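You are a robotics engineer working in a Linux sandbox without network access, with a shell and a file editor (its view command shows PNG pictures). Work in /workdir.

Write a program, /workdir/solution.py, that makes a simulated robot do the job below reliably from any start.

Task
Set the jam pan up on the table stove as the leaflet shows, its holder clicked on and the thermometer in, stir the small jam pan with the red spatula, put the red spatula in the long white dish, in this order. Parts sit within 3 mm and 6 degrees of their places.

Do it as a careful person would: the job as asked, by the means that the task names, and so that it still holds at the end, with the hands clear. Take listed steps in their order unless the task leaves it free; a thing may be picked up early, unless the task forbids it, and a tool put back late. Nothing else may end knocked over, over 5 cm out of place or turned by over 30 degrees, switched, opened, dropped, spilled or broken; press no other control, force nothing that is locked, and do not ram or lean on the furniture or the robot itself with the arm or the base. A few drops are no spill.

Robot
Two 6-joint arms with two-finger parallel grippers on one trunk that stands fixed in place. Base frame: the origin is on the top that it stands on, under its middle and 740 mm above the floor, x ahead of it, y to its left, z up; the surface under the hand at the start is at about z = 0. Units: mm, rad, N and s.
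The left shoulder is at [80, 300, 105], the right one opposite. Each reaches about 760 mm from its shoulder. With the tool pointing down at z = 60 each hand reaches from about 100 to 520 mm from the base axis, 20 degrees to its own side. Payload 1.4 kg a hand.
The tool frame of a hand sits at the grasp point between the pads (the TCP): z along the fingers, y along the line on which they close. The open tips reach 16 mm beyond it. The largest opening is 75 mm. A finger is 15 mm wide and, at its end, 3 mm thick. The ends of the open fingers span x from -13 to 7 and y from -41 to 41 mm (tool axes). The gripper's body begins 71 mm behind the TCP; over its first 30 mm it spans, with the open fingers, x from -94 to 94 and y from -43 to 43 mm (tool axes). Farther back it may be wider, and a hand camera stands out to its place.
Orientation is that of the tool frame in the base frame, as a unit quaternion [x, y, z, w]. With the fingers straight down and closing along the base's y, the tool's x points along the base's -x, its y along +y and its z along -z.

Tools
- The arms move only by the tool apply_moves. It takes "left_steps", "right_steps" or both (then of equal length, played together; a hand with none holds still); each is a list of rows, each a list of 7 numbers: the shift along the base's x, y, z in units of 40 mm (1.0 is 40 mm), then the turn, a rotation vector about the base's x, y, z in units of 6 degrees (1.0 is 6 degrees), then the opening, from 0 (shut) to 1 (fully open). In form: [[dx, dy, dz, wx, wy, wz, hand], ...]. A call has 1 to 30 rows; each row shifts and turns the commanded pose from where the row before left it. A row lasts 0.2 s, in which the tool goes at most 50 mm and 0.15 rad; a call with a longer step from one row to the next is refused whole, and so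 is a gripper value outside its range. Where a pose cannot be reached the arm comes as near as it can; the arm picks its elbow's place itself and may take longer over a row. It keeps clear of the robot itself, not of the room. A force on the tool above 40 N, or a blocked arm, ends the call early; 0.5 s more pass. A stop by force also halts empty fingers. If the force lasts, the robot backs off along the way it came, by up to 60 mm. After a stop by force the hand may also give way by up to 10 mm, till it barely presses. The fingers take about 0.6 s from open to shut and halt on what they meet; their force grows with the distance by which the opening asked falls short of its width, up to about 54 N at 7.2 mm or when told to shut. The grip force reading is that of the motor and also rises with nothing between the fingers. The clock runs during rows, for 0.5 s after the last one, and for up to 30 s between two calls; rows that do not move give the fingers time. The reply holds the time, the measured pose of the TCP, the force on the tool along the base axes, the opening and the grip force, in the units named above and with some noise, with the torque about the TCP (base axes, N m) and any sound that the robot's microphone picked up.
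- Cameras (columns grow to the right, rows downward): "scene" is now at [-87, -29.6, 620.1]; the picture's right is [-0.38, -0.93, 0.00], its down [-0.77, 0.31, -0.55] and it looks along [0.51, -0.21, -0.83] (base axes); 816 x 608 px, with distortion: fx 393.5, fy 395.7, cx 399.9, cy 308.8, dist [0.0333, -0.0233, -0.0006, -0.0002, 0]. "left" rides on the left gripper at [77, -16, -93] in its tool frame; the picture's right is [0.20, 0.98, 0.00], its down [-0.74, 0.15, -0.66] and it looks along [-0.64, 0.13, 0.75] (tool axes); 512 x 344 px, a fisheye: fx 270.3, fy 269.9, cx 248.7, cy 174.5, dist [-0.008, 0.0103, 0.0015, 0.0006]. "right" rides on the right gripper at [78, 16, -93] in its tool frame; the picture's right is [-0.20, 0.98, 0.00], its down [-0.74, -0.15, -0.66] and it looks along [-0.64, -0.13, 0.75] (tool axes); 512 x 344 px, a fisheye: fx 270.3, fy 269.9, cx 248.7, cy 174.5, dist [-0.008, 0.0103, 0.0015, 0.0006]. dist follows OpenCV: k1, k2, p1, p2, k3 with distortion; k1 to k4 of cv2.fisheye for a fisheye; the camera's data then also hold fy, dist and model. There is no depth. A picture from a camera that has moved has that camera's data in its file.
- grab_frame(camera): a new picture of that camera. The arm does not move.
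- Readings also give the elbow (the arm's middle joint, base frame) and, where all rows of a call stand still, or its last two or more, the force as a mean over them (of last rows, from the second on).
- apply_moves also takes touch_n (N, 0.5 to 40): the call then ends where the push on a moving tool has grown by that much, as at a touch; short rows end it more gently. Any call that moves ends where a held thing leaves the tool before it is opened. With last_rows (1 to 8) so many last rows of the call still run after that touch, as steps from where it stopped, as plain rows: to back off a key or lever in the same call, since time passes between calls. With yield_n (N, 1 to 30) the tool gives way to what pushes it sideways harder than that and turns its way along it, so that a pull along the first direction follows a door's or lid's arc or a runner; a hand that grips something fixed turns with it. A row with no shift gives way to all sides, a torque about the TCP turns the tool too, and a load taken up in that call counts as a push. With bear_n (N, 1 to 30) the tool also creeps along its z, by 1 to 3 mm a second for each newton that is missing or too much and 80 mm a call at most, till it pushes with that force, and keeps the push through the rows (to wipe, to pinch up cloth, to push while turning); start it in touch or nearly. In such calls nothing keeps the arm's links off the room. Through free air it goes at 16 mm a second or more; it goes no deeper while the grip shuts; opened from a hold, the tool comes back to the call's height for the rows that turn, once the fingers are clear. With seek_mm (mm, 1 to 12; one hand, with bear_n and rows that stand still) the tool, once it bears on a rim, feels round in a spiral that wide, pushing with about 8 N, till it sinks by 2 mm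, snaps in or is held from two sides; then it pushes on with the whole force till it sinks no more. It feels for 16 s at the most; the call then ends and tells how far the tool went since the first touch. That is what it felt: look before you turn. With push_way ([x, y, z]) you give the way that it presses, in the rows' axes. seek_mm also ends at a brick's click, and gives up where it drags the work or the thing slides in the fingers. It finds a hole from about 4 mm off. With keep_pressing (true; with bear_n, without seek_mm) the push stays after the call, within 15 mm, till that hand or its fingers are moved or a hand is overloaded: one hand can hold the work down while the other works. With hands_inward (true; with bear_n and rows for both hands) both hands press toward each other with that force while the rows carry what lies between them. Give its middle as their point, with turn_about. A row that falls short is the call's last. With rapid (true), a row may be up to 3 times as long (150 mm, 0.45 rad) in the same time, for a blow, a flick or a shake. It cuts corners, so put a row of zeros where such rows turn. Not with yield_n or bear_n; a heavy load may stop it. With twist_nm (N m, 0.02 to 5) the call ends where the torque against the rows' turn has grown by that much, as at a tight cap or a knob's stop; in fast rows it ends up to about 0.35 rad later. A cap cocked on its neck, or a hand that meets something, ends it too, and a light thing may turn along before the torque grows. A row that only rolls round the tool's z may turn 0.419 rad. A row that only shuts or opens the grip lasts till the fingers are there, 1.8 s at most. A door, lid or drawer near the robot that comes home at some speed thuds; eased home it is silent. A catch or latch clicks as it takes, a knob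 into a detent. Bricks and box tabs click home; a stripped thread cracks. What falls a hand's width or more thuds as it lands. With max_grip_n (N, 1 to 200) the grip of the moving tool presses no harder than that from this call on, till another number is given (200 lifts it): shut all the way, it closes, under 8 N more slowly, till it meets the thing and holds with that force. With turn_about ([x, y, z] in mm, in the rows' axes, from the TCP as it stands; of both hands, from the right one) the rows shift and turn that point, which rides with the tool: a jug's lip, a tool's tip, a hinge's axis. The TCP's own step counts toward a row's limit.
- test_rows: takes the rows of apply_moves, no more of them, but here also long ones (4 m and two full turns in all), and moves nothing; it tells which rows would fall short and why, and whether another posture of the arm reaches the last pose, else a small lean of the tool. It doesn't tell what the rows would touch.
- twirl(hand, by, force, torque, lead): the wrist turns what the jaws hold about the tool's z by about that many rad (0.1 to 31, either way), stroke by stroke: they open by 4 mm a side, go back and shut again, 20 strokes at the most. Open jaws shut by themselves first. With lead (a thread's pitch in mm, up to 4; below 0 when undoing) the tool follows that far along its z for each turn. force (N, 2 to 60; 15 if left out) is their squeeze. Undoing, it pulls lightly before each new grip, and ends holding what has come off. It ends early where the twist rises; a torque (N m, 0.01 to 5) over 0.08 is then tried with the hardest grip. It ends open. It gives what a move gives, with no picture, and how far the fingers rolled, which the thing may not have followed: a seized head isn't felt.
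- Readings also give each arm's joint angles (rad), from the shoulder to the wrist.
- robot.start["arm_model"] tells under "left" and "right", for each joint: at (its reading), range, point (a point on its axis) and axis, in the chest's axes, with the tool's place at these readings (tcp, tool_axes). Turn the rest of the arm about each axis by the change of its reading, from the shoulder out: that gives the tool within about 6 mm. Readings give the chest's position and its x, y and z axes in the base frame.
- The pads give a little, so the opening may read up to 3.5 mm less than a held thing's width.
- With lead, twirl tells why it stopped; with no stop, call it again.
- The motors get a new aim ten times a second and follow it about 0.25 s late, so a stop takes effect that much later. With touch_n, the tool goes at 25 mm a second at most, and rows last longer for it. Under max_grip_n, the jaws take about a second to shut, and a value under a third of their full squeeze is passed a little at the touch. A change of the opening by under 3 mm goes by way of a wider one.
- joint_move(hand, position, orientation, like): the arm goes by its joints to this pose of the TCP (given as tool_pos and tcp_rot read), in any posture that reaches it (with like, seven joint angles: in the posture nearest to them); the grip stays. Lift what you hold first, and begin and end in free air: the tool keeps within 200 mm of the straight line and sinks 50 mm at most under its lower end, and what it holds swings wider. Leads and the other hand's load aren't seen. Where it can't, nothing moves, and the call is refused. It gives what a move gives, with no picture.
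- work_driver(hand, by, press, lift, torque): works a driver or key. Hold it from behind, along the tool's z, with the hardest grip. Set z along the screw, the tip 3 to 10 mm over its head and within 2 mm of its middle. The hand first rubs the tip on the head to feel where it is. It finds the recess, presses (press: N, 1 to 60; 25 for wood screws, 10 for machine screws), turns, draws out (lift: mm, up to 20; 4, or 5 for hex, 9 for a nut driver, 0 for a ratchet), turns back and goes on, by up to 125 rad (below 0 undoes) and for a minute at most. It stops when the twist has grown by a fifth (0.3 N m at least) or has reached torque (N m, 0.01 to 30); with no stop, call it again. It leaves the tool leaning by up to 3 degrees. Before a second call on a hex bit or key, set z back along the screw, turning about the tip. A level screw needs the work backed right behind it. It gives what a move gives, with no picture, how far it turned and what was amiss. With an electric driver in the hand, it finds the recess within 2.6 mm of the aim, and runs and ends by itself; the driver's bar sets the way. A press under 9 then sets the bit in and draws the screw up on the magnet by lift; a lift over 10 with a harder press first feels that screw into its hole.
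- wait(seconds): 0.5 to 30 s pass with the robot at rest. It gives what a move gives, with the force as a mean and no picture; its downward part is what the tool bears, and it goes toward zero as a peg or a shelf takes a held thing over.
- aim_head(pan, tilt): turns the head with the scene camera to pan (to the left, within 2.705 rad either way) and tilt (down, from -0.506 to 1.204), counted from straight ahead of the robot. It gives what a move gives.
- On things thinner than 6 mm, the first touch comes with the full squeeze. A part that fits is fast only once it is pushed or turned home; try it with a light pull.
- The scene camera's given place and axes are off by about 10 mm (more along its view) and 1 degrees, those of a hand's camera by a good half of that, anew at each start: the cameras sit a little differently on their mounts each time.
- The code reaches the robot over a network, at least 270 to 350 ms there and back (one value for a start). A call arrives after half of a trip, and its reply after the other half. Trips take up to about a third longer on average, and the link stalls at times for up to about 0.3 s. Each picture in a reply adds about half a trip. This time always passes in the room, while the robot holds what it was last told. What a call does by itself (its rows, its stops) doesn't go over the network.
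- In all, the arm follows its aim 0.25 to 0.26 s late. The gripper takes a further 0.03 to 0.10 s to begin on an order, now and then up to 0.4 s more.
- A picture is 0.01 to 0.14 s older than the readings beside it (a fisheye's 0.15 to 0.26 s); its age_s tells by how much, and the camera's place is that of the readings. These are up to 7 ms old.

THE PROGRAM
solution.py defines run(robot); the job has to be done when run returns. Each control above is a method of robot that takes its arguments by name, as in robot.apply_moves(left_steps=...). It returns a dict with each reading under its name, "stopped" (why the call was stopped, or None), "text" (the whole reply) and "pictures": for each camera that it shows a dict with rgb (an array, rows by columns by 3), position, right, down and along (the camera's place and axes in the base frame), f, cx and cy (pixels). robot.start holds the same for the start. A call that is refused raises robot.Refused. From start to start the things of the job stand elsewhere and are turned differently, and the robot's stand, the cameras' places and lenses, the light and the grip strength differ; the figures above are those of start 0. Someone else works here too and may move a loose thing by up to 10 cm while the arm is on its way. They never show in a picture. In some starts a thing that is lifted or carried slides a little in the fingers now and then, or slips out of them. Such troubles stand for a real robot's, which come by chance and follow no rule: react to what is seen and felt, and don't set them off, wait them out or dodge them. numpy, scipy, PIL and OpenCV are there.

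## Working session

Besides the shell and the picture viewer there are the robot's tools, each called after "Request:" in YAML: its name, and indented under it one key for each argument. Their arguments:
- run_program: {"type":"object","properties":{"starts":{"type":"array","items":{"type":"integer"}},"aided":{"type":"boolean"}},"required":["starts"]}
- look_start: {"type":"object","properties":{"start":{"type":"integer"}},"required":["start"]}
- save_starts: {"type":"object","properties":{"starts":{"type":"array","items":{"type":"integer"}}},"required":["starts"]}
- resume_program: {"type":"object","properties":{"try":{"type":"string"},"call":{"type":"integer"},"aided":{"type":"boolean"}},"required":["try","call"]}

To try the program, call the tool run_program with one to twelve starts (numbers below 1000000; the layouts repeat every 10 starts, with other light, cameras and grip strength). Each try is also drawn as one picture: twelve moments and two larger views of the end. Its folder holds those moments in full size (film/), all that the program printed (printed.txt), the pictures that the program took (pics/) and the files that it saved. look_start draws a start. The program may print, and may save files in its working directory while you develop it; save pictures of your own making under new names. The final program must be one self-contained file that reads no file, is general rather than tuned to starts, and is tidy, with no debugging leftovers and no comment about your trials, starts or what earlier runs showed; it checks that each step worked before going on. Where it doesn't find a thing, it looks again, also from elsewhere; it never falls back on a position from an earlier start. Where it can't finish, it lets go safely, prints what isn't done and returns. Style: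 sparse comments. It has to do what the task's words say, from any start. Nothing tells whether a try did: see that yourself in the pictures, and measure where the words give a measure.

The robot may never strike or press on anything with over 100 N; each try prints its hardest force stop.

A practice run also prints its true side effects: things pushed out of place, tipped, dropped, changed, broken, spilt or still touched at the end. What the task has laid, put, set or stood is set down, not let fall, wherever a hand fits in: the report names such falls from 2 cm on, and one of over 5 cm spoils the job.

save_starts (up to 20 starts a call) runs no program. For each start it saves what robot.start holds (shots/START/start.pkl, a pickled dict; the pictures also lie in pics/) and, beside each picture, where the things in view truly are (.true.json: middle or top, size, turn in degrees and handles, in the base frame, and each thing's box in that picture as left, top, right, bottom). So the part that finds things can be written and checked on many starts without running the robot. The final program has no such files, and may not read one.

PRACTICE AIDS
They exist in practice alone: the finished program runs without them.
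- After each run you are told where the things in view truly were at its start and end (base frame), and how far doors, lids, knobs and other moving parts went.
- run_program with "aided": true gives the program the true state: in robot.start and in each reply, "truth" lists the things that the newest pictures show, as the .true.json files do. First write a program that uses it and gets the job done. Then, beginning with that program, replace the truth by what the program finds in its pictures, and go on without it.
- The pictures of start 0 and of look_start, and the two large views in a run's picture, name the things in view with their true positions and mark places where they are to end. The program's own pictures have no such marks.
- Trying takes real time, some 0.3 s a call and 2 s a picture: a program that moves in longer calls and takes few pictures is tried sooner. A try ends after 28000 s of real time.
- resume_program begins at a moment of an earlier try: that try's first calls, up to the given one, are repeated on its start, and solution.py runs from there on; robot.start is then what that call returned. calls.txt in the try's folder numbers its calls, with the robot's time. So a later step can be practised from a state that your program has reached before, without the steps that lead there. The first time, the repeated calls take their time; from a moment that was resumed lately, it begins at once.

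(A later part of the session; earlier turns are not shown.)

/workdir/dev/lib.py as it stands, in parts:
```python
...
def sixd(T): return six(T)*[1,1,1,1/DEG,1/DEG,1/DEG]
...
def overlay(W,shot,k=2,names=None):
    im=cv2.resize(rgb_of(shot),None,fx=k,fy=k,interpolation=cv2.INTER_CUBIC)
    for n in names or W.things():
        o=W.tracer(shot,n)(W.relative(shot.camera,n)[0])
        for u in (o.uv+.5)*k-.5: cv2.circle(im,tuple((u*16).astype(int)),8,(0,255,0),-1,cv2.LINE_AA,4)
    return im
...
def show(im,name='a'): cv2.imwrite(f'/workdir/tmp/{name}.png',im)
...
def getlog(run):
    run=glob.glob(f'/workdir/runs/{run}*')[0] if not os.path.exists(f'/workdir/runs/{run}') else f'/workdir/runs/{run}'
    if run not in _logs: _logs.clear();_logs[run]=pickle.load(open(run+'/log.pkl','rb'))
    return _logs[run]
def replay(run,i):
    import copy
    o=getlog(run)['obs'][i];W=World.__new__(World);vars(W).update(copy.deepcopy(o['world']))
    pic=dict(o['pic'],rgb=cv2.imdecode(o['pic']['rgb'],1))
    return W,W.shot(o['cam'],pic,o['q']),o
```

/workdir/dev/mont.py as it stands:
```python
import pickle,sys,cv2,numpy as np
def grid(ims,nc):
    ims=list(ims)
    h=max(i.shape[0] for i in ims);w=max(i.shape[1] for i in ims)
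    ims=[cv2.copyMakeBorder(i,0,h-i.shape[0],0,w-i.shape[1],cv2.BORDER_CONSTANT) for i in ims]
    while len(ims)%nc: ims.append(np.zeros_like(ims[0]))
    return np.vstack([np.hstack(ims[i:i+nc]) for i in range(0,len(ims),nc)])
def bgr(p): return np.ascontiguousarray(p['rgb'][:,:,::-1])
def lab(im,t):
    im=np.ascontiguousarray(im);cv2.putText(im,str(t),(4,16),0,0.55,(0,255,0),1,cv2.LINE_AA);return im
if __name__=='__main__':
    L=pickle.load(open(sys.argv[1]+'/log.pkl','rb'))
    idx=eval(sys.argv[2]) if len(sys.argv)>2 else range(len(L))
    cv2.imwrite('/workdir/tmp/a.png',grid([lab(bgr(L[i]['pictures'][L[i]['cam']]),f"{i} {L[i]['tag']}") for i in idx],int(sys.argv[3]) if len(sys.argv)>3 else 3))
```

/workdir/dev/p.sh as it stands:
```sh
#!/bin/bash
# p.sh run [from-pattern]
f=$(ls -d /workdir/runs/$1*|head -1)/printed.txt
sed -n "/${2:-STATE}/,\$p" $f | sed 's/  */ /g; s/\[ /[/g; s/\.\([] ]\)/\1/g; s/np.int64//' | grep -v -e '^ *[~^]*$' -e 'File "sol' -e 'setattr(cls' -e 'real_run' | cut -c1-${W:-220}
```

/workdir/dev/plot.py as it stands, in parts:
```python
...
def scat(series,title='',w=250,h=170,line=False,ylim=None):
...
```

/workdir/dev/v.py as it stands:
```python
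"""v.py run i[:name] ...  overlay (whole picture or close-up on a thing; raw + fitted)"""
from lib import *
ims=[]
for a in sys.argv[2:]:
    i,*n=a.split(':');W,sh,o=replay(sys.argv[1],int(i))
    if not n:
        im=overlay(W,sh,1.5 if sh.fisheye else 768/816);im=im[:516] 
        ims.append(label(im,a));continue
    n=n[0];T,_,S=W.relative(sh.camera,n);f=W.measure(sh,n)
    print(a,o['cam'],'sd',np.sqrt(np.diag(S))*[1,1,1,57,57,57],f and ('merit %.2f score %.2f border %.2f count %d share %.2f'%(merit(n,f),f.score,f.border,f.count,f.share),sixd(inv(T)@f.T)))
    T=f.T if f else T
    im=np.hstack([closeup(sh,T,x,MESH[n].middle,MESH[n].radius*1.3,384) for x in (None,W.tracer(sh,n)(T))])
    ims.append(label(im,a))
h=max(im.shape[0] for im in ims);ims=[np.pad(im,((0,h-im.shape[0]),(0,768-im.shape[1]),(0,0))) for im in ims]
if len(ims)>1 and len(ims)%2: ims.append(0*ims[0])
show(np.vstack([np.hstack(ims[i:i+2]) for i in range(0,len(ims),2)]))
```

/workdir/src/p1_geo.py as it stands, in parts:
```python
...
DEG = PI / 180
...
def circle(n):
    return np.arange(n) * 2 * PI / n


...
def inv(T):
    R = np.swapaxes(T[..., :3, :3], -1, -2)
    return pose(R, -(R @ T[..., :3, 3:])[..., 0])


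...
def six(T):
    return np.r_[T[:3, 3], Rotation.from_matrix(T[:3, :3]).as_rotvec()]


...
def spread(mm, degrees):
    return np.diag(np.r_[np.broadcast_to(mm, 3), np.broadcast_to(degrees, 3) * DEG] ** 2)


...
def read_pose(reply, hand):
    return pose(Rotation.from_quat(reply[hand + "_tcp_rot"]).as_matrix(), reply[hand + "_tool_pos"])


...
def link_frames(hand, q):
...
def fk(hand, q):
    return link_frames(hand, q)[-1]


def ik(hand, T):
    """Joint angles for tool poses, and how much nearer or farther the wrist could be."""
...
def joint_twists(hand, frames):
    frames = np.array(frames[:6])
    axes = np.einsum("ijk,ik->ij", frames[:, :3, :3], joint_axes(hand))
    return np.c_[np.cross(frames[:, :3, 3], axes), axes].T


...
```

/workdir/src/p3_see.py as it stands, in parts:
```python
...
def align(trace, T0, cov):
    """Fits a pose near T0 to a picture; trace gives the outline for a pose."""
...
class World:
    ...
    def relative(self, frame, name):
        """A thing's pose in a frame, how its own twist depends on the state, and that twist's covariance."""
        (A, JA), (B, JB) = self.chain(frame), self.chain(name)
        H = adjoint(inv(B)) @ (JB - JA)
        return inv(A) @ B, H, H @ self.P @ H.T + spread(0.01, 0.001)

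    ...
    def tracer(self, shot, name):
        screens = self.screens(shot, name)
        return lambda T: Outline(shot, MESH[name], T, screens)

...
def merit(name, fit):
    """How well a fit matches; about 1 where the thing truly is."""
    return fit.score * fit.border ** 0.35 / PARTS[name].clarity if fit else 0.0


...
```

```bash
cd /workdir/dev; bash p.sh 011_start1 'STATE pan' | awk '$1>=124 && $1<=153' | grep see | cut -c1-100; python v.py 011_start1 66 67 19 39; cat bun.py | head -90
```

```text
124 221 see#55 left pan 0.98/0.49 d5.6
129 238 see#56 left pan 1.12/0.51 d3.2 stove --
130 238 see#57 right pan 0.55/0.86 d3.4 stove 1.43/0.38 d12.2
132 241 see#58 left pan 1.08/0.50 d0.2 stove --
133 241 see#59 right pan 0.63/0.93 d3.1 stove 1.12/0.54 d0.9
135 244 see#60 left pan 1.12/0.51 d0.2 stove --
136 244 see#61 right pan 0.74/0.91 d1.6 stove 1.13/0.55 d0.3
138 247 see#62 left pan 1.13/0.52 d0.1 stove --
139 247 see#63 right pan 0.65/0.93 d0.5 stove 1.20/0.52 d0.2
141 250 see#64 left pan 1.12/0.51 d0.1 stove --
142 250 see#65 right pan 0.71/0.93 d0.9 stove 1.19/0.52 d0.2
144 253 see#66 left pan 1.08/0.50 d0.3 stove --
145 253 see#67 right pan 0.68/0.93 d0.7 stove 1.21/0.53 d0.2
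147 256 see#68 left pan 1.16/0.52 d0.3 stove --
148 256 see#69 right pan 0.73/0.93 d0.2 stove 1.14/0.53 d0.1
152 263 see#70 left pan 1.22/0.59 d3.2 stove --
153 263 see#71 right pan 0.69/0.94 d1.2 stove 1.18/0.53 d0.2
from pm import *
import time
MX=pickle.load(open('mounts.pkl','rb'))
RUNS={'002_start1':1,'003_start1':1,'005_start1':1,'005_start3':3,'005_start15':15}
def load():
    V=[];O={}
    for r,st in RUNS.items():
        L=pickle.load(open(f'/workdir/runs/{r}/log.pkl','rb'))
        O.setdefault(st,truth_poses(L[0]['truth']))
        for i,l in enumerate(L):
            h=l['cam']
            if h=='scene' or l['tag'] in('finger','leaf',''): continue
            sh=Shot(l['pictures'][h]);sh.h=h;sh.st=st;sh.id=(r,i);sh.op=l[h+'_opening'];sh.read=sh.T@inv(MOUNT[h]);sh.T=sh.read@MX[st,h]
            sh.q=np.array(l[h+'_joint angles'])[[0,1,3,4,5,6]];sh.force=np.r_[l[h+'_force'],l[h+'_torque']]
            V.append(sh)
    return V,O
def models(): return {n:b[0](NS(G)) for n,b in B.items()}
def gmask(sh,M):
    if not hasattr(sh,'mask'):
        m=np.zeros(sh.rgb.shape[:2],np.uint8);Ti=inv(MX[sh.st,sh.h])
        for tr in [xf(Ti@F,M[n].tris) for n,F in fingers(sh.op).items()]+[xf(Ti,BODY.tris)]:
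            u=np.linspace(0,1,8)[:,None]
            for t in tr: cv2.fillPoly(m,[sh.lens(np.concatenate([t[i]*(1-u)+t[(i+1)%3]*u for i in range(3)])).astype(np.int32)],1)
        sh.mask=cv2.dilate(m,np.ones((9,9),np.uint8))>0
    return sh.mask
def get(sh,O,M,px=4):
    C={n:inv(sh.T)@T for n,T in O[sh.st].items()}
    C={n:T for n,T in C.items() if np.linalg.norm(T[:3,3])<700}
    S=samples(sh,C,M,C,px,mask=gmask(sh,M))
    for n,s in list(S.items()):
        k=np.ones(len(s['P']),bool)
        if n in('stove','tboard','pboard'): k=s['P'][:,2]>9
        if n=='stove': k&=(s['paint']!='plate')|(s['P'][:,2]>G['st_top']-.1)
        S[n]={a:b[k] for a,b in s.items()}
        if not k.any(): del S[n]
    return S,C
def align(sh,O,M,rng,stages):
    for sd,Sr in stages:
        S,C=get(sh,O,M,7)
        R=np.linalg.norm(profile(sh,cat(S,'uv'),cat(S,'n'),Sr),axis=2)
        x,sc=cem(R,Sr,Jcam(cat(S,'X'),cat(S,'g')),np.array(sd),rng,1500,7);sh.T=sh.T@delta(x)
    return sc
def bundle(V,O,O0,free,its,sig=2,Gp=None):
    okeys=[(st,n) for st in O for n in O[st]]
    for it in range(its):
        M=models();nf=len(free);N=nf+6*len(okeys)+6*len(V);H=np.zeros((N,N));b=np.zeros(N);stat={}
        for i,sh in enumerate(V):
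            o=nf+6*len(okeys)+6*i;S,C=get(sh,O,M);rr=[]
            for n,s in S.items():
                r,st=peaks(np.linalg.norm(profile(sh,s['uv'],s['n'],6),axis=2),6,sig,.8)
                dg=dgeom(n,M[n],s['P'],free);gl=s['g']@C[n][:3,:3]
                J=np.column_stack([np.sum(gl*d,1) for d in dg.values()]+[-Jcam(s['P'],gl),Jcam(s['X'],s['g'])])
                idx=np.r_[[free.index(k) for k in dg],nf+6*okeys.index((sh.st,n))+np.arange(6),o+np.arange(6)].astype(int)
                w=st/(st+2)/(1+(r/(sig*.4))**2)*getattr(sh,'w',1)
                H[np.ix_(idx,idx)]+=J.T@(J*w[:,None]);b[idx]+=J.T@(w*r);rr.append(r[st>0]);stat.setdefault(n,[]).append(r[st>0])
            sh.med=np.median(np.abs(np.concatenate(rr)));j=o+np.arange(6);H[j,j]+=.01;sh.H=H[np.ix_(j,j)].copy()
        for i,(st,n) in enumerate(okeys):
            w=1/np.array([.3,.3,.1,.01,.01,.3] if n not in('holder','thermo','spatula') else [.3,.3,.3,.3,.3,.3])**2*4
            if n in('crown','pan'): w[:2]=.3
            if n in('holder',): w[3]=.3
            j=nf+6*i+np.arange(6);H[j,j]+=w;b[j]-=w*six(inv(O0[st][n])@O[st][n])
        j=np.arange(nf);H[j,j]+=2
        x=np.linalg.solve(H,b)
        for f,v in zip(free,x):G[f]+=v
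        for i,(st,n) in enumerate(okeys): O[st][n]=O[st][n]@delta(x[nf+6*i:][:6])
        for i,sh in enumerate(V): sh.T=sh.T@delta(x[nf+6*len(okeys)+6*i:][:6])
    print({n:round(float(np.median(np.abs(np.concatenate(r)))),2) for n,r in stat.items()})
def store(V,O): pickle.dump(({sh.id:(sh.T,getattr(sh,'med',0),getattr(sh,'H',0)) for sh in V},O),open('bun.pkl','wb'))
def restore():
    V,O0=load();P,O=pickle.load(open('bun.pkl','rb'))
    for sh in V:
        if sh.id in P: sh.T,sh.med,sh.H=P[sh.id]
    return V,{**O0,**O},O0
if __name__=='__main__':
    V,O=load();O0={k:dict(v) for k,v in O.items()};M=models();rng=np.random.default_rng(0)
    for sh in V: align(sh,O,M,rng,[([5,5,5,2,2,2],45),([3,3,3,1,1,1],20)])
    bundle(V,O,O0,[],2,3)
    print(np.array([sh.med for sh in V]));store(V,O)
    free=[k for k in G if k[:2] not in('f_','sp','th','ho') and k not in('st_z0',)]
    bundle(V,O,O0,free,5,2.5)
    print(np.array([sh.med for sh in V]));print({f:round(float(G[f]),1) for f in free});store(V,O);saveG()
```

View /workdir/tmp/a.png

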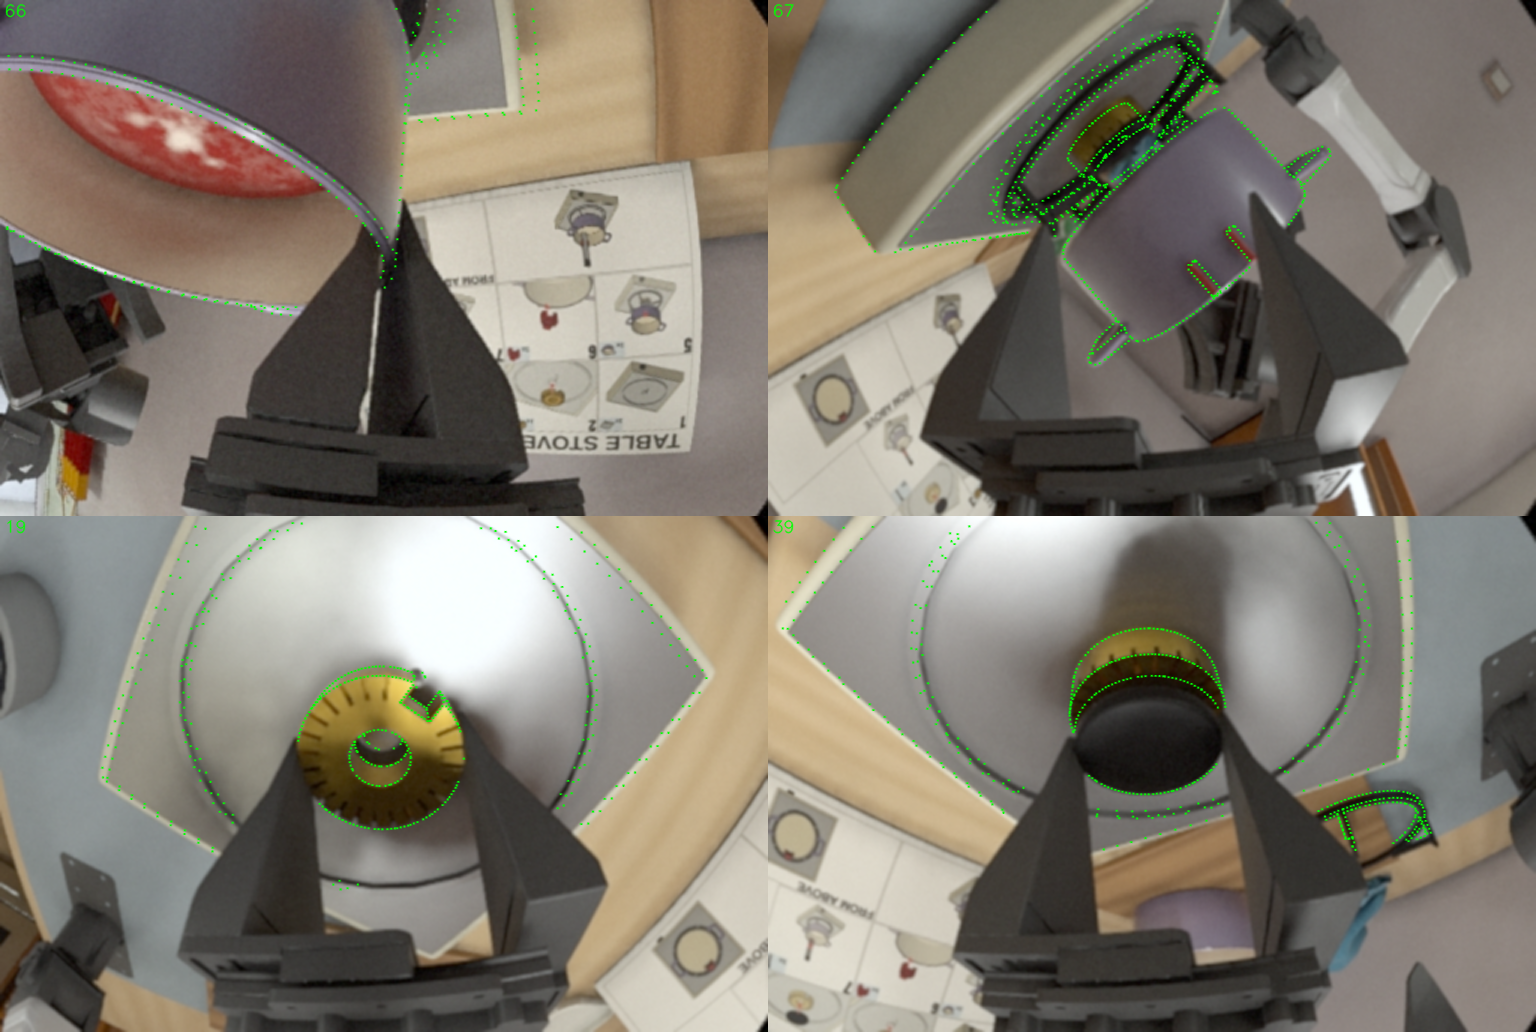

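```bash
cd /workdir/dev; bash p.sh 011_start1 'STATE crown' | awk '$1>=32 && $1<=89' | grep see | cut -c1-100|grep stove; python - <<'E'
from lib import *
ims=[]
for i in (16,19,39,67):
    W,sh,o=replay('011_start1',i);n='stove'
    T,_,S=W.relative(sh.camera,n);tr=W.tracer(sh,n);fs=[]
    for k in range(5):
        f=align(tr,T,2*S+(spread(5,1) if k else spread(.5,.1)));fs.append(f)
        print(i,'%.2f %.2f %.2f'%(merit(n,f),f.score,f.border),f.count,sixd(inv(T)@f.T))
    f=max(fs,key=lambda f:merit(n,f));W.local[n]=sh.T@f.T
    ims.append(overlay(W,sh,1.5,[n]))
show(np.vstack([np.hstack(ims[:2]),np.hstack(ims[2:])]))
E
```

```text
35 87 see#16 right crown 0.79/0.89 d0.4 stove 0.63/0.62 d4.5
37 90 see#17 right crown 0.83/0.88 d0.1 stove 0.66/0.51 d1.3
39 92 see#18 right crown 0.79/0.89 d0.1 stove 0.78/0.56 d1.0
41 94 see#19 right crown 0.81/0.88 d0.0 stove 0.74/0.52 d0.6
43 98 see#20 right crown 0.70/0.88 d0.1 stove 0.76/0.50 d1.0
47 104 see#21 right crown 1.16/0.94 d2.8 stove 0.76/0.60 d2.9
71 140 see#32 right lid 0.85/0.74 d0.1 crown 1.04/0.65 d1.9 stove 1.06/0.50 d2.9 pan --
73 142 see#33 right lid 0.56/0.76 d0.1 crown 1.00/0.53 d1.5 stove 1.05/0.55 d2.4 pan --
75 145 see#34 right lid 0.46/0.74 d0.1 crown 0.96/0.54 d0.3 stove 1.03/0.54 d0.6 pan --
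77 147 see#35 right lid 0.54/0.76 d0.1 crown 0.96/0.53 d0.7 stove 1.07/0.53 d1.0 pan --
79 149 see#36 right lid 0.74/0.78 d15.0 crown 0.95/0.52 d0.5 stove 1.05/0.54 d0.3 pan --
81 153 see#37 right lid 0.52/0.76 d8.9 crown 0.82/0.52 d0.5 stove 1.06/0.54 d0.6 pan --
83 156 see#38 right lid 0.43/0.74 d0.1 crown 0.83/0.53 d1.1 stove 1.02/0.53 d1.3 pan --
85 158 see#39 right lid 0.68/0.78 d14.2 crown 0.80/0.52 d0.1 stove 1.06/0.53 d0.3 pan --
89 165 see#40 right lid 0.84/1.00 d11.4 crown 0.77/0.36 d0.6 stove 1.00/0.57 d0.7 pan --
16 0.68 0.38 0.17 295 [ 2.45  0.2  -1.09  0.1  -0.15  0.3 ]
16 0.76 0.43 0.17 300 [ 0.92  0.64 -1.67 -2.12  0.28  1.03]
16 0.76 0.43 0.17 300 [ 0.88  0.65 -1.71 -2.1   0.31  1.04]
16 0.76 0.43 0.17 300 [ 0.91  0.64 -1.67 -2.12  0.28  1.03]
16 0.72 0.42 0.14 303 [ 1.34  1.16 -2.19 -1.09 -0.58  1.72]
19 0.74 0.40 0.18 259 [ 0.28  0.18  0.18  0.08 -0.01 -0.11]
19 0.79 0.41 0.21 257 [ 0.83  0.62  0.99  0.05 -0.22 -0.18]
19 0.76 0.40 0.20 258 [ 0.79  1.02  0.35 -0.16  0.21 -0.3 ]
19 0.72 0.41 0.17 263 [ 1.98 -0.79  0.74 -0.62 -0.35 -0.51]
19 0.70 0.40 0.16 262 [ 2.04 -0.76  0.69 -0.51 -0.46 -0.4 ]
39 1.05 0.48 0.30 242 [ 0.04 -0.13  0.    0.04  0.03  0.09]
39 1.08 0.49 0.31 240 [ 0.3  -0.79  0.19  0.53  0.17  0.03]
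39 1.07 0.48 0.31 245 [ 0.29 -0.65  0.17  0.44  0.17  0.02]
39 1.07 0.48 0.31 245 [ 0.28 -0.65  0.17  0.45  0.18  0.03]
39 1.09 0.49 0.31 239 [ 0.3  -0.7   0.19  0.49  0.17  0.03]
67 1.21 0.47 0.46 207 [ 0.03 -0.12  0.21 -0.11  0.05  0.06]
67 1.16 0.45 0.49 218 [ 1.86  1.02  2.14 -0.68 -0.2   0.63]
67 1.21 0.47 0.48 209 [ 0.73  0.17  1.01 -0.41  0.01  0.31]
67 1.16 0.45 0.49 218 [ 1.84  1.    2.12 -0.68 -0.2   0.63]
67 1.21 0.47 0.48 209 [ 0.74  0.18  1.   -0.41  0.01  0.32]
```

View /workdir/tmp/a.png

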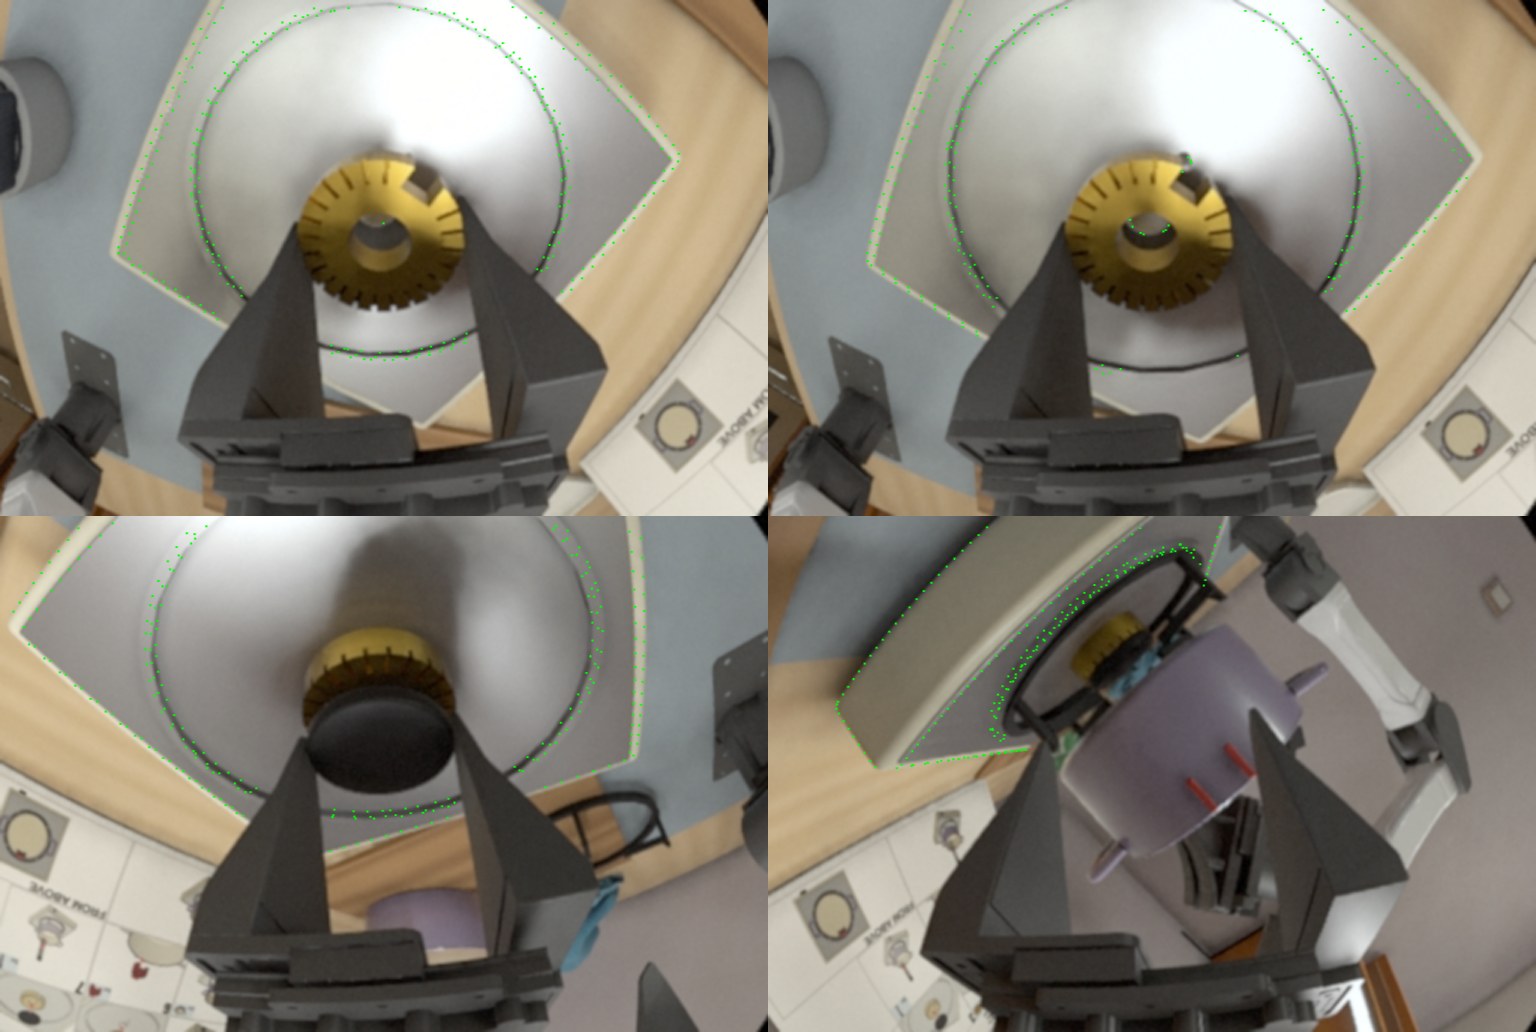

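```bash
cd /workdir/dev; cat plot.py; python - <<'E'
from lib import *
ims=[]
D=[]
for run,lim in (('011_start1',999),('011_start4',208),('011_start0',75),('010',999)):
    for d in getlog(run)['drive']:
        if d['free'] and 4<d['n']<lim and d['bearing']<1: D.append(d)
for j in range(6):
    im=np.full((420,500,3),255,np.uint8)
    for y in np.arange(-2,2.1,.5): cv2.line(im,(0,int(210-100*y)),(500,int(210-100*y)),(220,220,220))
    X=lambda m:int(250+np.sign(m)*np.log10(1+abs(m)/.05)*75)
    for m in (-10,-1,-.1,0,.1,1,10): cv2.line(im,(X(m),0),(X(m),420),(220,220,220))
    for d in D:
        before,motors,way,aims=d['last']
        if way[j]==0: continue
        m=(d['q']-before)[j]/DEG;r=(aims[-2]-d['q']+d['yielding'])[j]/DEG
        if m*way[j]<-.1: continue
        cv2.circle(im,(X(m),int(210-100*r)),2,(0,0,255) if len(aims)<=4 else (0,160,0) if len(aims)<=8 else (255,0,0),-1)
    ims.append(label(im,'j%d'%(j+1)))
show(np.vstack([np.hstack(ims[:3]),np.hstack(ims[3:])]))
E
```

```text
import numpy as np,cv2
from mont import grid
COL=[(0,0,255),(0,160,0),(255,0,0),(0,170,220),(200,0,200),(160,160,0),(0,0,0)]
def scat(series,title='',w=250,h=170,line=False,ylim=None):
    im=np.full((h,w,3),255,np.uint8)
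    X=np.concatenate([s[0] for s in series]);Y=np.concatenate([s[1] for s in series])
    x0,x1=X.min(),X.max()+1e-9;y0,y1=ylim or (Y.min(),Y.max()+1e-9)
    f=lambda x,y:(int(8+(w-16)*(x-x0)/(x1-x0)),int(h-16-(h-32)*(y-y0)/(y1-y0)))
    cv2.line(im,f(x0,0),f(x1,0),(200,200,200));cv2.line(im,f(0,y0),f(0,y1),(200,200,200))
    for s,c in zip(series,COL*9):
        p=[f(x,y) for x,y in zip(*s)]
        for u in p: cv2.circle(im,u,2,c,-1)
        if line: cv2.polylines(im,[np.array(p)],False,c)
    cv2.putText(im,f'{title} y[{y0:.1f},{y1:.1f}]',(2,11),0,.4,(0,0,0),1,cv2.LINE_AA);cv2.putText(im,f'x[{x0:.2f},{x1:.2f}]',(2,h-3),0,.4,(0,0,0),1,cv2.LINE_AA);cv2.rectangle(im,(0,0),(w-1,h-1),(0,0,0))
    return im
```

View /workdir/tmp/a.png

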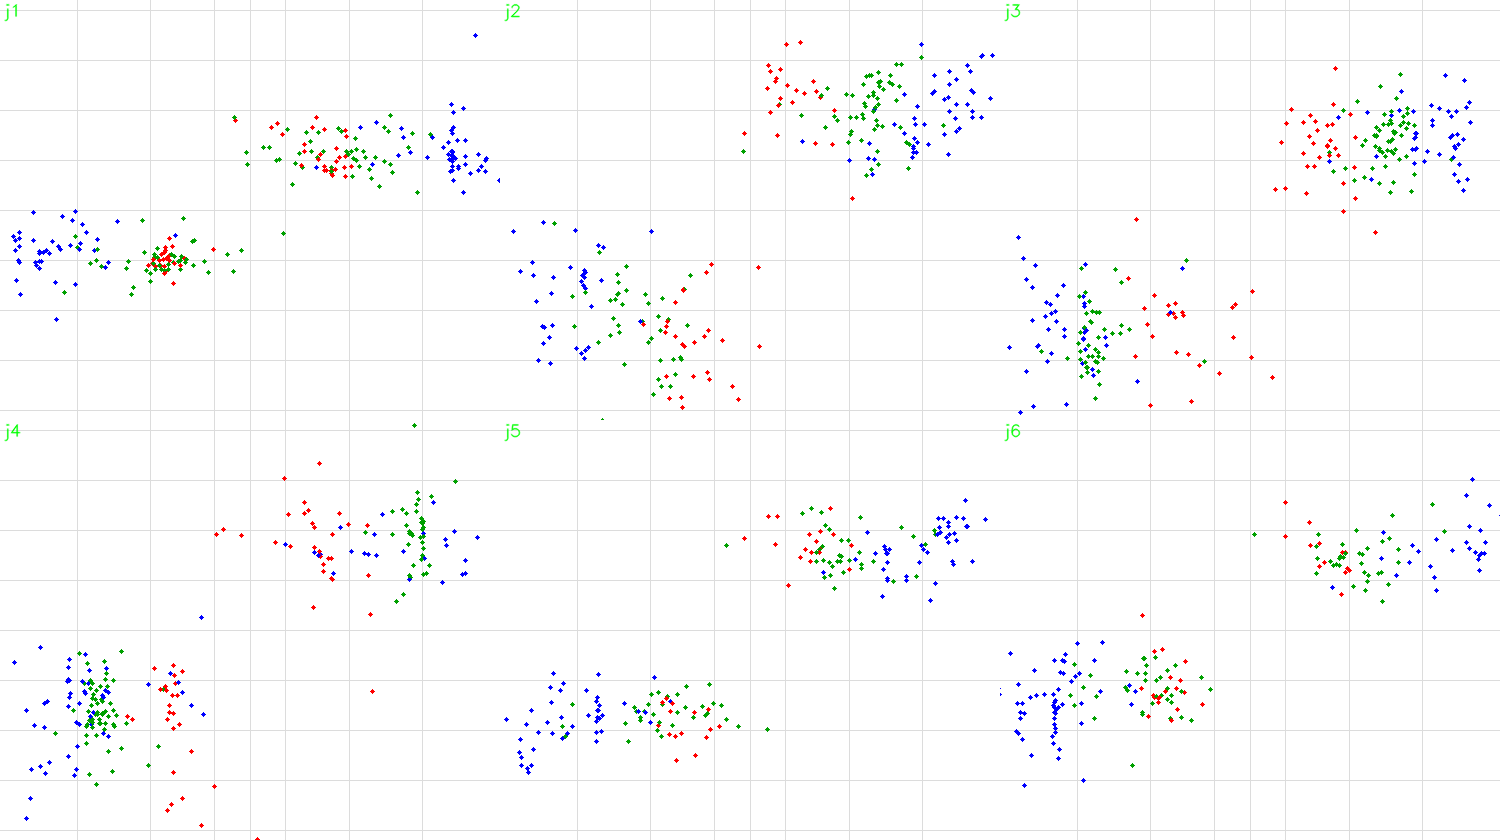

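```bash
cd /workdir/dev; python - <<'E' | sed 's/  */ /g; s/\[ /[/g'
from lib import *
for run,a,b in (('011_start1',229,252),('011_start1',263,274),('011_start4',162,207),('011_start1',125,146)):
  print()
  h=None
  for d in getlog(run)['drive']:
    if a<=d['n']<=b and d['hand']==(h:=h or d['hand']):
        before,motors,way,aims=d['last']
        print(d['n'],*['%+d %5.2f>%5.2f r%5.2f |'%(way[j],(motors-before)[j]/DEG,(d['q']-before)[j]/DEG,(aims[-2]-d['q'])[j]/DEG) for j in (1,2,3)])
E
```

```text
229 +1 -23.83>-23.19 r 0.56 | +1 2.58> 2.40 r 0.54 | -1 8.80> 9.30 r-1.44 |
233 -1 -2.71>-2.31 r-1.54 | +1 5.78> 4.98 r 1.36 | -1 -3.31>-2.45 r-2.28 |
236 +1 0.23> 0.07 r 0.74 | -1 -0.47>-1.12 r-1.14 | +1 0.90> 1.87 r 0.55 |
239 +1 0.05>-0.15 r 0.92 | +1 0.85> 2.32 r-0.22 | -1 -0.81>-2.12 r-0.87 |
242 +1 0.34> 0.13 r 1.07 | -1 -1.90>-1.65 r-1.46 | +1 2.19> 1.78 r 1.04 |
245 +1 0.21> 1.13 r 0.12 | -1 -0.28>-1.61 r-0.09 | +1 0.50> 2.09 r-0.62 |
248 -1 -0.81>-1.25 r-1.14 | +1 1.06> 0.55 r 0.70 | -1 -1.21>-0.58 r-1.81 |
251 +1 0.60> 0.32 r 0.67 | +1 0.34> 0.31 r 0.67 | -1 -0.30>-0.35 r-1.68 |

263 +1 86.34>86.17 r 1.39 | -1 -79.53>-79.50 r-1.43 | +1 53.44>54.04 r 1.06 |
265 -1 -0.49>-0.56 r-1.25 | +1 7.91> 7.67 r 0.78 | -1 -6.80>-6.61 r-0.43 |
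267 +1 0.44> 1.05 r 0.78 | +1 5.51> 5.47 r 0.82 | -1 -5.69>-5.42 r-0.68 |
269 -1 -0.73>-0.14 r-1.77 | +1 0.12> 0.26 r 0.67 | -1 -0.26>-0.41 r-0.50 |
271 -1 -0.68>-0.59 r-1.81 | +0 0.00> 0.04 r-0.40 | +1 0.17> 0.57 r 0.67 |
273 -1 -0.15>-0.04 r-1.91 | +0 0.00>-0.00 r-0.36 | -1 -0.49>-0.60 r-0.44 |

162 +1 -49.99>-50.00 r 0.48 | +1 36.37>36.14 r 1.29 | -1 -41.77>-41.71 r-1.69 |
164 +1 6.13> 6.00 r 0.67 | -1 -7.05>-6.76 r-0.92 | +1 3.22> 3.95 r 0.96 |
166 +1 0.09>-0.01 r 0.76 | -1 -0.61>-0.44 r-1.08 | -1 -0.22>-0.47 r-1.43 |
168 +1 5.09> 5.05 r 0.83 | -1 -4.90>-4.44 r-1.49 | +0 0.00> 0.14 r-0.39 |
170 +0 0.00>-0.11 r-0.08 | -1 -0.79>-0.95 r-1.27 | +1 0.48> 0.25 r 1.19 |
172 -1 -0.14>-0.13 r-1.20 | +1 0.35> 0.59 r 1.06 | +1 0.21> 0.21 r 1.16 |
174 +0 0.00>-0.02 r-0.17 | -1 -0.90>-1.21 r-0.99 | +1 0.73> 0.73 r 1.16 |
176 -1 -0.17>-0.07 r-1.30 | +1 0.99> 0.64 r 1.42 | -1 -0.80>-0.51 r-1.75 |
178 -1 -0.13>-0.15 r-1.27 | -1 -0.46>-0.55 r-0.96 | +1 0.88> 0.98 r 1.06 |
180 +1 0.46> 0.46 r 0.82 | -1 -2.74>-2.55 r-1.15 | +1 5.41> 5.29 r 1.20 |
187 +1 43.86>43.81 r 1.39 | -1 -39.12>-38.28 r-1.97 | -1 -10.76>-11.02 r-1.45 |
191 +0 0.00>-0.26 r 0.05 | +1 1.00> 1.30 r 1.09 | +0 0.00> 0.10 r-0.26 |
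194 +1 0.22> 0.62 r 0.99 | -1 -0.79>-2.04 r-0.69 | +1 0.99> 1.99 r 0.16 |
197 -1 -0.54>-0.36 r-1.87 | +1 0.92> 1.04 r 0.96 | -1 -0.21>-0.10 r-1.56 |
200 -1 -0.45>-0.35 r-1.98 | +1 0.46> 0.58 r 0.86 | -1 -0.58>-0.17 r-1.95 |
203 -1 -0.30>-0.10 r-2.15 | -1 -0.14>-0.03 r-0.98 | +1 0.32> 0.30 r 0.22 |
206 -1 -0.36>-0.22 r-2.24 | +1 0.20> 0.21 r 0.88 | -1 -0.24> 0.01 r-2.09 |

125 -1 -0.25>-0.26 r-0.65 | -1 -7.62>-7.79 r-1.52 | -1 -0.61>-0.67 r-0.59 |
128 +1 10.29>10.61 r 0.85 | +1 31.09>30.89 r 0.46 | -1 -13.10>-13.05 r-0.49 |
```

```bash
cd /workdir/dev; python - <<'E' | sed 's/  */ /g; s/\[ /[/g'
from lib import *
from plot import scat
X=[];Y=[]
for run,lim in (('011_start1',305),('011_start4',208)):
  x=[];y=[]
  for d in getlog(run)['drive']:
    if not 4<d['n']<lim: continue
    before,motors,way,aims=d['last'];h=d['hand'];fr=link_frames(h,d['q']);F=d['F'];p=fr[-1][:3,3]
    tau=-np.r_[F[:3],F[3:]*1000+np.cross(p,F[:3])]@joint_twists(h,fr)/1000
    if abs(aims[-1]-d['q']).max()<3*DEG: x.append((aims[-1]-d['q'])/DEG);y.append(tau/[80,80,80,10,10,10]/DEG)
    if run[-1]=='1' and 229<=d['n']<=251 and h=='left': print(d['n'],x[-1],y[-1])
  X.append(np.array(x));Y.append(np.array(y))
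ims=[scat([(x[:,j],y[:,j]) for x,y in zip(X,Y)],str(j+1),400,300) for j in range(6)]
show(np.vstack([np.hstack(ims[:3]),np.hstack(ims[3:])]))
E
grep -E '^ *(236|239|245) ' ../runs/011_start1/calls.txt | cut -c1-700
```

```text
229 [0.31 -0.5 -0.56 -0.16 -0.15 0.17] [-0.52 -0.54 -0.73 -2.81 -0.42 0.05]
233 [0.2 -0.68 0.16 -0.78 -0.32 0.43] [0.2 -0.17 0.18 1.93 -0.71 0.25]
236 [0.33 -0.32 0.37 -1.29 -0.22 0.4 ] [0.08 -0.4 -0.53 -2.2 -1.25 -0.22]
239 [0.3 -0.21 -1.43 0.51 -0.36 0.6 ] [-0.49 -0.57 -0.94 -3.97 -0.65 -0.14]
242 [0.23 -0.12 -0.83 0.18 -0.34 0.08] [-0.42 -0.34 -0.67 -3.34 -0.19 -0.56]
245 [0.32 -1.15 0.63 -1.65 0.17 0.81] [0.64 -0.19 0.22 2.44 -1.58 0.55]
248 [0.24 -0.16 0.33 -1.3 -0.54 0.59] [-0.16 0.2 -0.09 -1.65 0.55 -0.61]
251 [0.27 -0.12 0.09 -0.91 -0.3 0.24] [0.17 -0.15 -0.07 0.05 -0.77 -0.06]
236 410.2 s apply_moves
239 413.2 s apply_moves
245 419.4 s apply_moves
```

View /workdir/tmp/a.png

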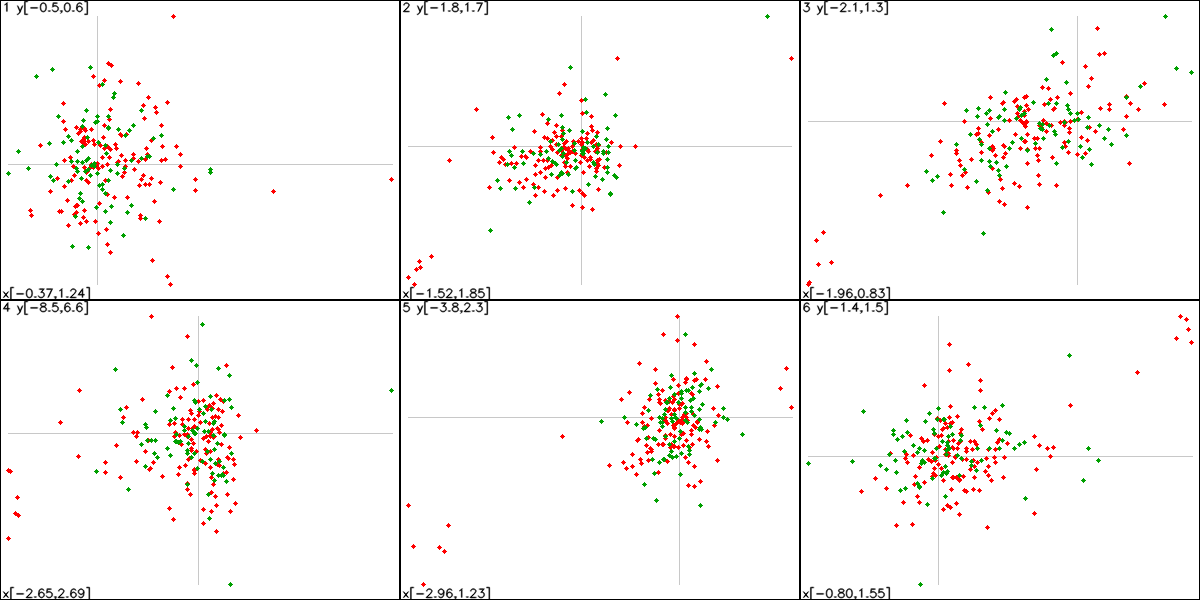

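```bash
cd /workdir; cat src/p1_geo.py > solution.py; cat >> solution.py <<'E'
import pickle
def run(robot):
    h='left';aim=[read_pose(robot.start,h)];L=[]
    def play(tag,qs):
        rows=[]
        for T in fk(h,np.array(qs)):
            rows.append(np.r_[(T-aim[0])[:3,3]/40,six(T@inv(aim[0]))[3:]/(6*DEG),1].tolist());aim[0]=T
        r=robot.apply_moves(left_steps=rows);q=ik(h,read_pose(r,h))[0];L.append((tag,np.array(qs),q,r['text'],r['time']));return q
    q0=ik(h,aim[0])[0];q1=np.radians([20,25,45,40,90,0])
    play('go',np.linspace(q0,q1,25))
    d=np.radians([1,1,1,1,1,1]);cur=q1
    for k in range(10):
        t=q1+3*d*(-1)**k;play('slow',np.r_[np.linspace(cur,t,9)[1:],[t]]);cur=t
    for k in range(12):
        t=q1+1.5*d*(-1)**k;play('fast',[t,t,t]);cur=t
    for k in range(12):
        t=q1+1.5*d*[1,1,-1,1,1,1]*(-1)**k;play('fastw',[t,t,t]);cur=t
    for k in range(12):
        t=q1+1.5*d*[1,1,-1,1,1,1]*(-1)**k;play('slack',[t,t,t,q1]);cur=t
    for k in range(20):
        t=q1+(1+.1*k)*d;play('stair',[t]);cur=t
    for k in range(4): play('zero',[cur])
    for k in range(14):
        t=q1+(3+.15*k)*d;play('pulse',[t,t,t,t-.8*d]);cur=t
    for k in range(3):
        T=fk(h,q1+k*d*.2)
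        try:
            r=robot.joint_move(hand=h,position=T[:3,3].tolist(),orientation=Rotation.from_matrix(T[:3,:3]).as_quat().tolist())
            L.append(('jm',np.array([q1+k*d*.2]),ik(h,read_pose(r,h))[0],r['text'],r['time']));aim[0]=T
        except robot.Refused as e: print(e)
        cur=q1
        for k in range(2):
            t=q1+3*d*(-1)**k;play('slow',np.r_[np.linspace(cur,t,9)[1:],[t]]);cur=t
    print(r['text'])
    print(robot.test_rows(left_steps=[[0,0,0,0,0,0,1]]))
    print(robot.test_rows(left_steps=[[10,0,0,0,0,0,1]]))
    pickle.dump(L,open('log.pkl','wb'))
E
```

```text
(no output)
```

Request:
run_program:
  starts: [1]
  aided: true

```text
start 1: the program crashed; ended at 32 s after 12 calls; force stops 0; side effects: none; picture: runs/012_start1/film.png
truly, at the start (base frame, mm): table stove middle [273.0, 44.0, 36.0], turned 166.0 degrees; brass burner crown middle [347.0, -210.0, 18.0], turned -17.0 degrees; small burner lid middle [442.0, -206.0, 20.0], turned -177.0 degrees; pan support middle [257.0, 362.0, 32.0], turned 128.0 degrees; small jam pan middle [481.0, 385.0, 48.0], turned -90.0 degrees; sugar thermometer middle [362.0, -390.0, 28.0], turned -87.0 degrees; thermometer holder middle [239.0, -215.0, 40.0], turned -87.0 degrees; red spatula middle [351.0, -305.0, 28.0], turned -87.0 degrees; stove dish top [595.0, -330.0, 4.0], turned -90.0 degrees; tool board middle [360.0, -290.0, 20.0], turned -87.0 degrees; pan board middle [390.0, 360.0, 5.0], turned -90.0 degrees; long white dish middle [595.0, -330.0, 8.0], turned -90.0 degrees; checked tea towel middle [330.0, -528.0, 26.0], its own corners [[342.0, -460.0, 1.0], [235.0, -494.0, 1.0], [270.0, -588.0, 1.0], [355.0, -480.0, 38.0]], 21% lying open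; blue t-shirt middle [354.0, 610.0, 32.0], its own corners (two of the hem, then the upper outer ends) [[350.0, 689.0, 1.0], [358.0, 617.0, 1.0], [256.0, 561.0, 1.0], [431.0, 665.0, 1.0]], the middle of its top edge [332.0, 526.0, 5.0], 20% lying open; table stove leaflet middle [670.0, 45.0, 133.0], turned -90.0 degrees; green jar cloth middle [628.0, 615.0, 15.0], its own corners [[594.0, 658.0, 3.0], [609.0, 524.0, 35.0], [683.0, 519.0, 10.0], [699.0, 663.0, 1.0]], 39% lying open
truly, at the end (base frame, mm): table stove middle [273.0, 44.0, 36.0], turned 166.0 degrees; brass burner crown middle [347.0, -210.0, 18.0], turned -17.0 degrees; small burner lid middle [442.0, -206.0, 20.0], turned -177.0 degrees; pan support middle [257.0, 362.0, 32.0], turned 128.0 degrees; small jam pan middle [481.0, 385.0, 48.0], turned -90.0 degrees; sugar thermometer middle [362.0, -390.0, 28.0], turned -87.0 degrees; thermometer holder middle [239.0, -215.0, 40.0], turned -87.0 degrees; red spatula middle [351.0, -305.0, 28.0], turned -87.0 degrees; stove dish top [595.0, -330.0, 4.0], turned -90.0 degrees; tool board middle [360.0, -290.0, 20.0], turned -87.0 degrees; long white dish middle [595.0, -330.0, 8.0], turned -90.0 degrees; checked tea towel middle [330.0, -528.0, 26.0], its own corners [[342.0, -460.0, 1.0], [235.0, -494.0, 1.0], [270.0, -588.0, 1.0], [355.0, -480.0, 38.0]], 21% lying open; table stove leaflet middle [670.0, 45.0, 133.0], turned -90.0 degrees
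Traceback (most recent call last):
  File "solution.py", line 218, in run
    t=q1+1.5*d*(-1)**k;play('fast',[t,t,t]);cur=t
                       ~~~~^^^^^^^^^^^^^^^^
  File "solution.py", line 211, in play
    r=robot.apply_moves(left_steps=rows);q=ik(h,read_pose(r,h))[0];L.append((tag,np.array(qs),q,r['text'],r['time']));return q
Refused: row 1 steps farther than a row can; nothing moved
```

```bash
cd /workdir/dev; python - <<'E' | sed 's/  */ /g; s/\[ /[/g'
from lib import *
for tag,qs,q,text,t in getlog('012'): print(tag,np.rint((qs[0 if tag in('slack','pulse') else -1]-q)/DEG*100).astype(int))
E
```

```text
Traceback (most recent call last):
  File "<stdin>", line 2, in <module>
  File "/workdir/dev/lib.py", line 45, in getlog
    if run not in _logs: _logs.clear();_logs[run]=pickle.load(open(run+'/log.pkl','rb'))
                                                              ~~~~^^^^^^^^^^^^^^^^^^^^^
FileNotFoundError: [Errno 2] No such file or directory: '/workdir/runs/012_start1/log.pkl'
```

```bash
cd /workdir; sed -i "s/play('fast',\[t,t,t\])/play('fast',[q1,t,t,t])/; s/play('fastw',\[t,t,t\])/play('fastw',[q1,t,t,t])/" solution.py
```

```text
(no output)
```

Request:
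run_program:
  starts: [1]
  aided: true

```text
start 1: the program crashed; ended at 32 s after 12 calls; force stops 0; side effects: none; picture: runs/013_start1/film.png
truly, at the start (base frame, mm): table stove middle [273.0, 44.0, 36.0], turned 166.0 degrees; brass burner crown middle [347.0, -210.0, 18.0], turned -17.0 degrees; small burner lid middle [442.0, -206.0, 20.0], turned -177.0 degrees; pan support middle [257.0, 362.0, 32.0], turned 128.0 degrees; small jam pan middle [481.0, 385.0, 48.0], turned -90.0 degrees; sugar thermometer middle [362.0, -390.0, 28.0], turned -87.0 degrees; thermometer holder middle [239.0, -215.0, 40.0], turned -87.0 degrees; red spatula middle [351.0, -305.0, 28.0], turned -87.0 degrees; stove dish top [595.0, -330.0, 4.0], turned -90.0 degrees; tool board middle [360.0, -290.0, 20.0], turned -87.0 degrees; pan board middle [390.0, 360.0, 5.0], turned -90.0 degrees; long white dish middle [595.0, -330.0, 8.0], turned -90.0 degrees; checked tea towel middle [330.0, -528.0, 26.0], its own corners [[342.0, -460.0, 1.0], [235.0, -494.0, 1.0], [270.0, -588.0, 1.0], [355.0, -480.0, 38.0]], 21% lying open; blue t-shirt middle [354.0, 610.0, 32.0], its own corners (two of the hem, then the upper outer ends) [[350.0, 689.0, 1.0], [358.0, 617.0, 1.0], [256.0, 561.0, 1.0], [431.0, 665.0, 1.0]], the middle of its top edge [332.0, 526.0, 5.0], 20% lying open; table stove leaflet middle [670.0, 45.0, 133.0], turned -90.0 degrees; green jar cloth middle [628.0, 615.0, 15.0], its own corners [[594.0, 658.0, 3.0], [609.0, 524.0, 35.0], [683.0, 519.0, 10.0], [699.0, 663.0, 1.0]], 39% lying open
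truly, at the end (base frame, mm): table stove middle [273.0, 44.0, 36.0], turned 166.0 degrees; brass burner crown middle [347.0, -210.0, 18.0], turned -17.0 degrees; small burner lid middle [442.0, -206.0, 20.0], turned -177.0 degrees; pan support middle [257.0, 362.0, 32.0], turned 128.0 degrees; small jam pan middle [481.0, 385.0, 48.0], turned -90.0 degrees; sugar thermometer middle [362.0, -390.0, 28.0], turned -87.0 degrees; thermometer holder middle [239.0, -215.0, 40.0], turned -87.0 degrees; red spatula middle [351.0, -305.0, 28.0], turned -87.0 degrees; stove dish top [595.0, -330.0, 4.0], turned -90.0 degrees; tool board middle [360.0, -290.0, 20.0], turned -87.0 degrees; long white dish middle [595.0, -330.0, 8.0], turned -90.0 degrees; checked tea towel middle [330.0, -528.0, 26.0], its own corners [[342.0, -460.0, 1.0], [235.0, -494.0, 1.0], [270.0, -588.0, 1.0], [355.0, -480.0, 38.0]], 21% lying open; table stove leaflet middle [670.0, 45.0, 133.0], turned -90.0 degrees
Traceback (most recent call last):
  File "solution.py", line 218, in run
    t=q1+1.5*d*(-1)**k;play('fast',[q1,t,t,t]);cur=t
                       ~~~~^^^^^^^^^^^^^^^^^^^
  File "solution.py", line 211, in play
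    r=robot.apply_moves(left_steps=rows);q=ik(h,read_pose(r,h))[0];L.append((tag,np.array(qs),q,r['text'],r['time']));return q
Refused: row 1 steps farther than a row can; nothing moved
```

```bash
cd /workdir/dev; python - <<'E' | sed 's/  */ /g; s/\[ /[/g'
from lib import *
for tag,qs,q,text,t in getlog('013'): print(tag,np.rint((qs[0 if tag in('slack','pulse') else -1]-q)/DEG*100).astype(int))
E
```

```text
Traceback (most recent call last):
  File "<stdin>", line 2, in <module>
  File "/workdir/dev/lib.py", line 45, in getlog
    if run not in _logs: _logs.clear();_logs[run]=pickle.load(open(run+'/log.pkl','rb'))
                                                              ~~~~^^^^^^^^^^^^^^^^^^^^^
FileNotFoundError: [Errno 2] No such file or directory: '/workdir/runs/013_start1/log.pkl'
```

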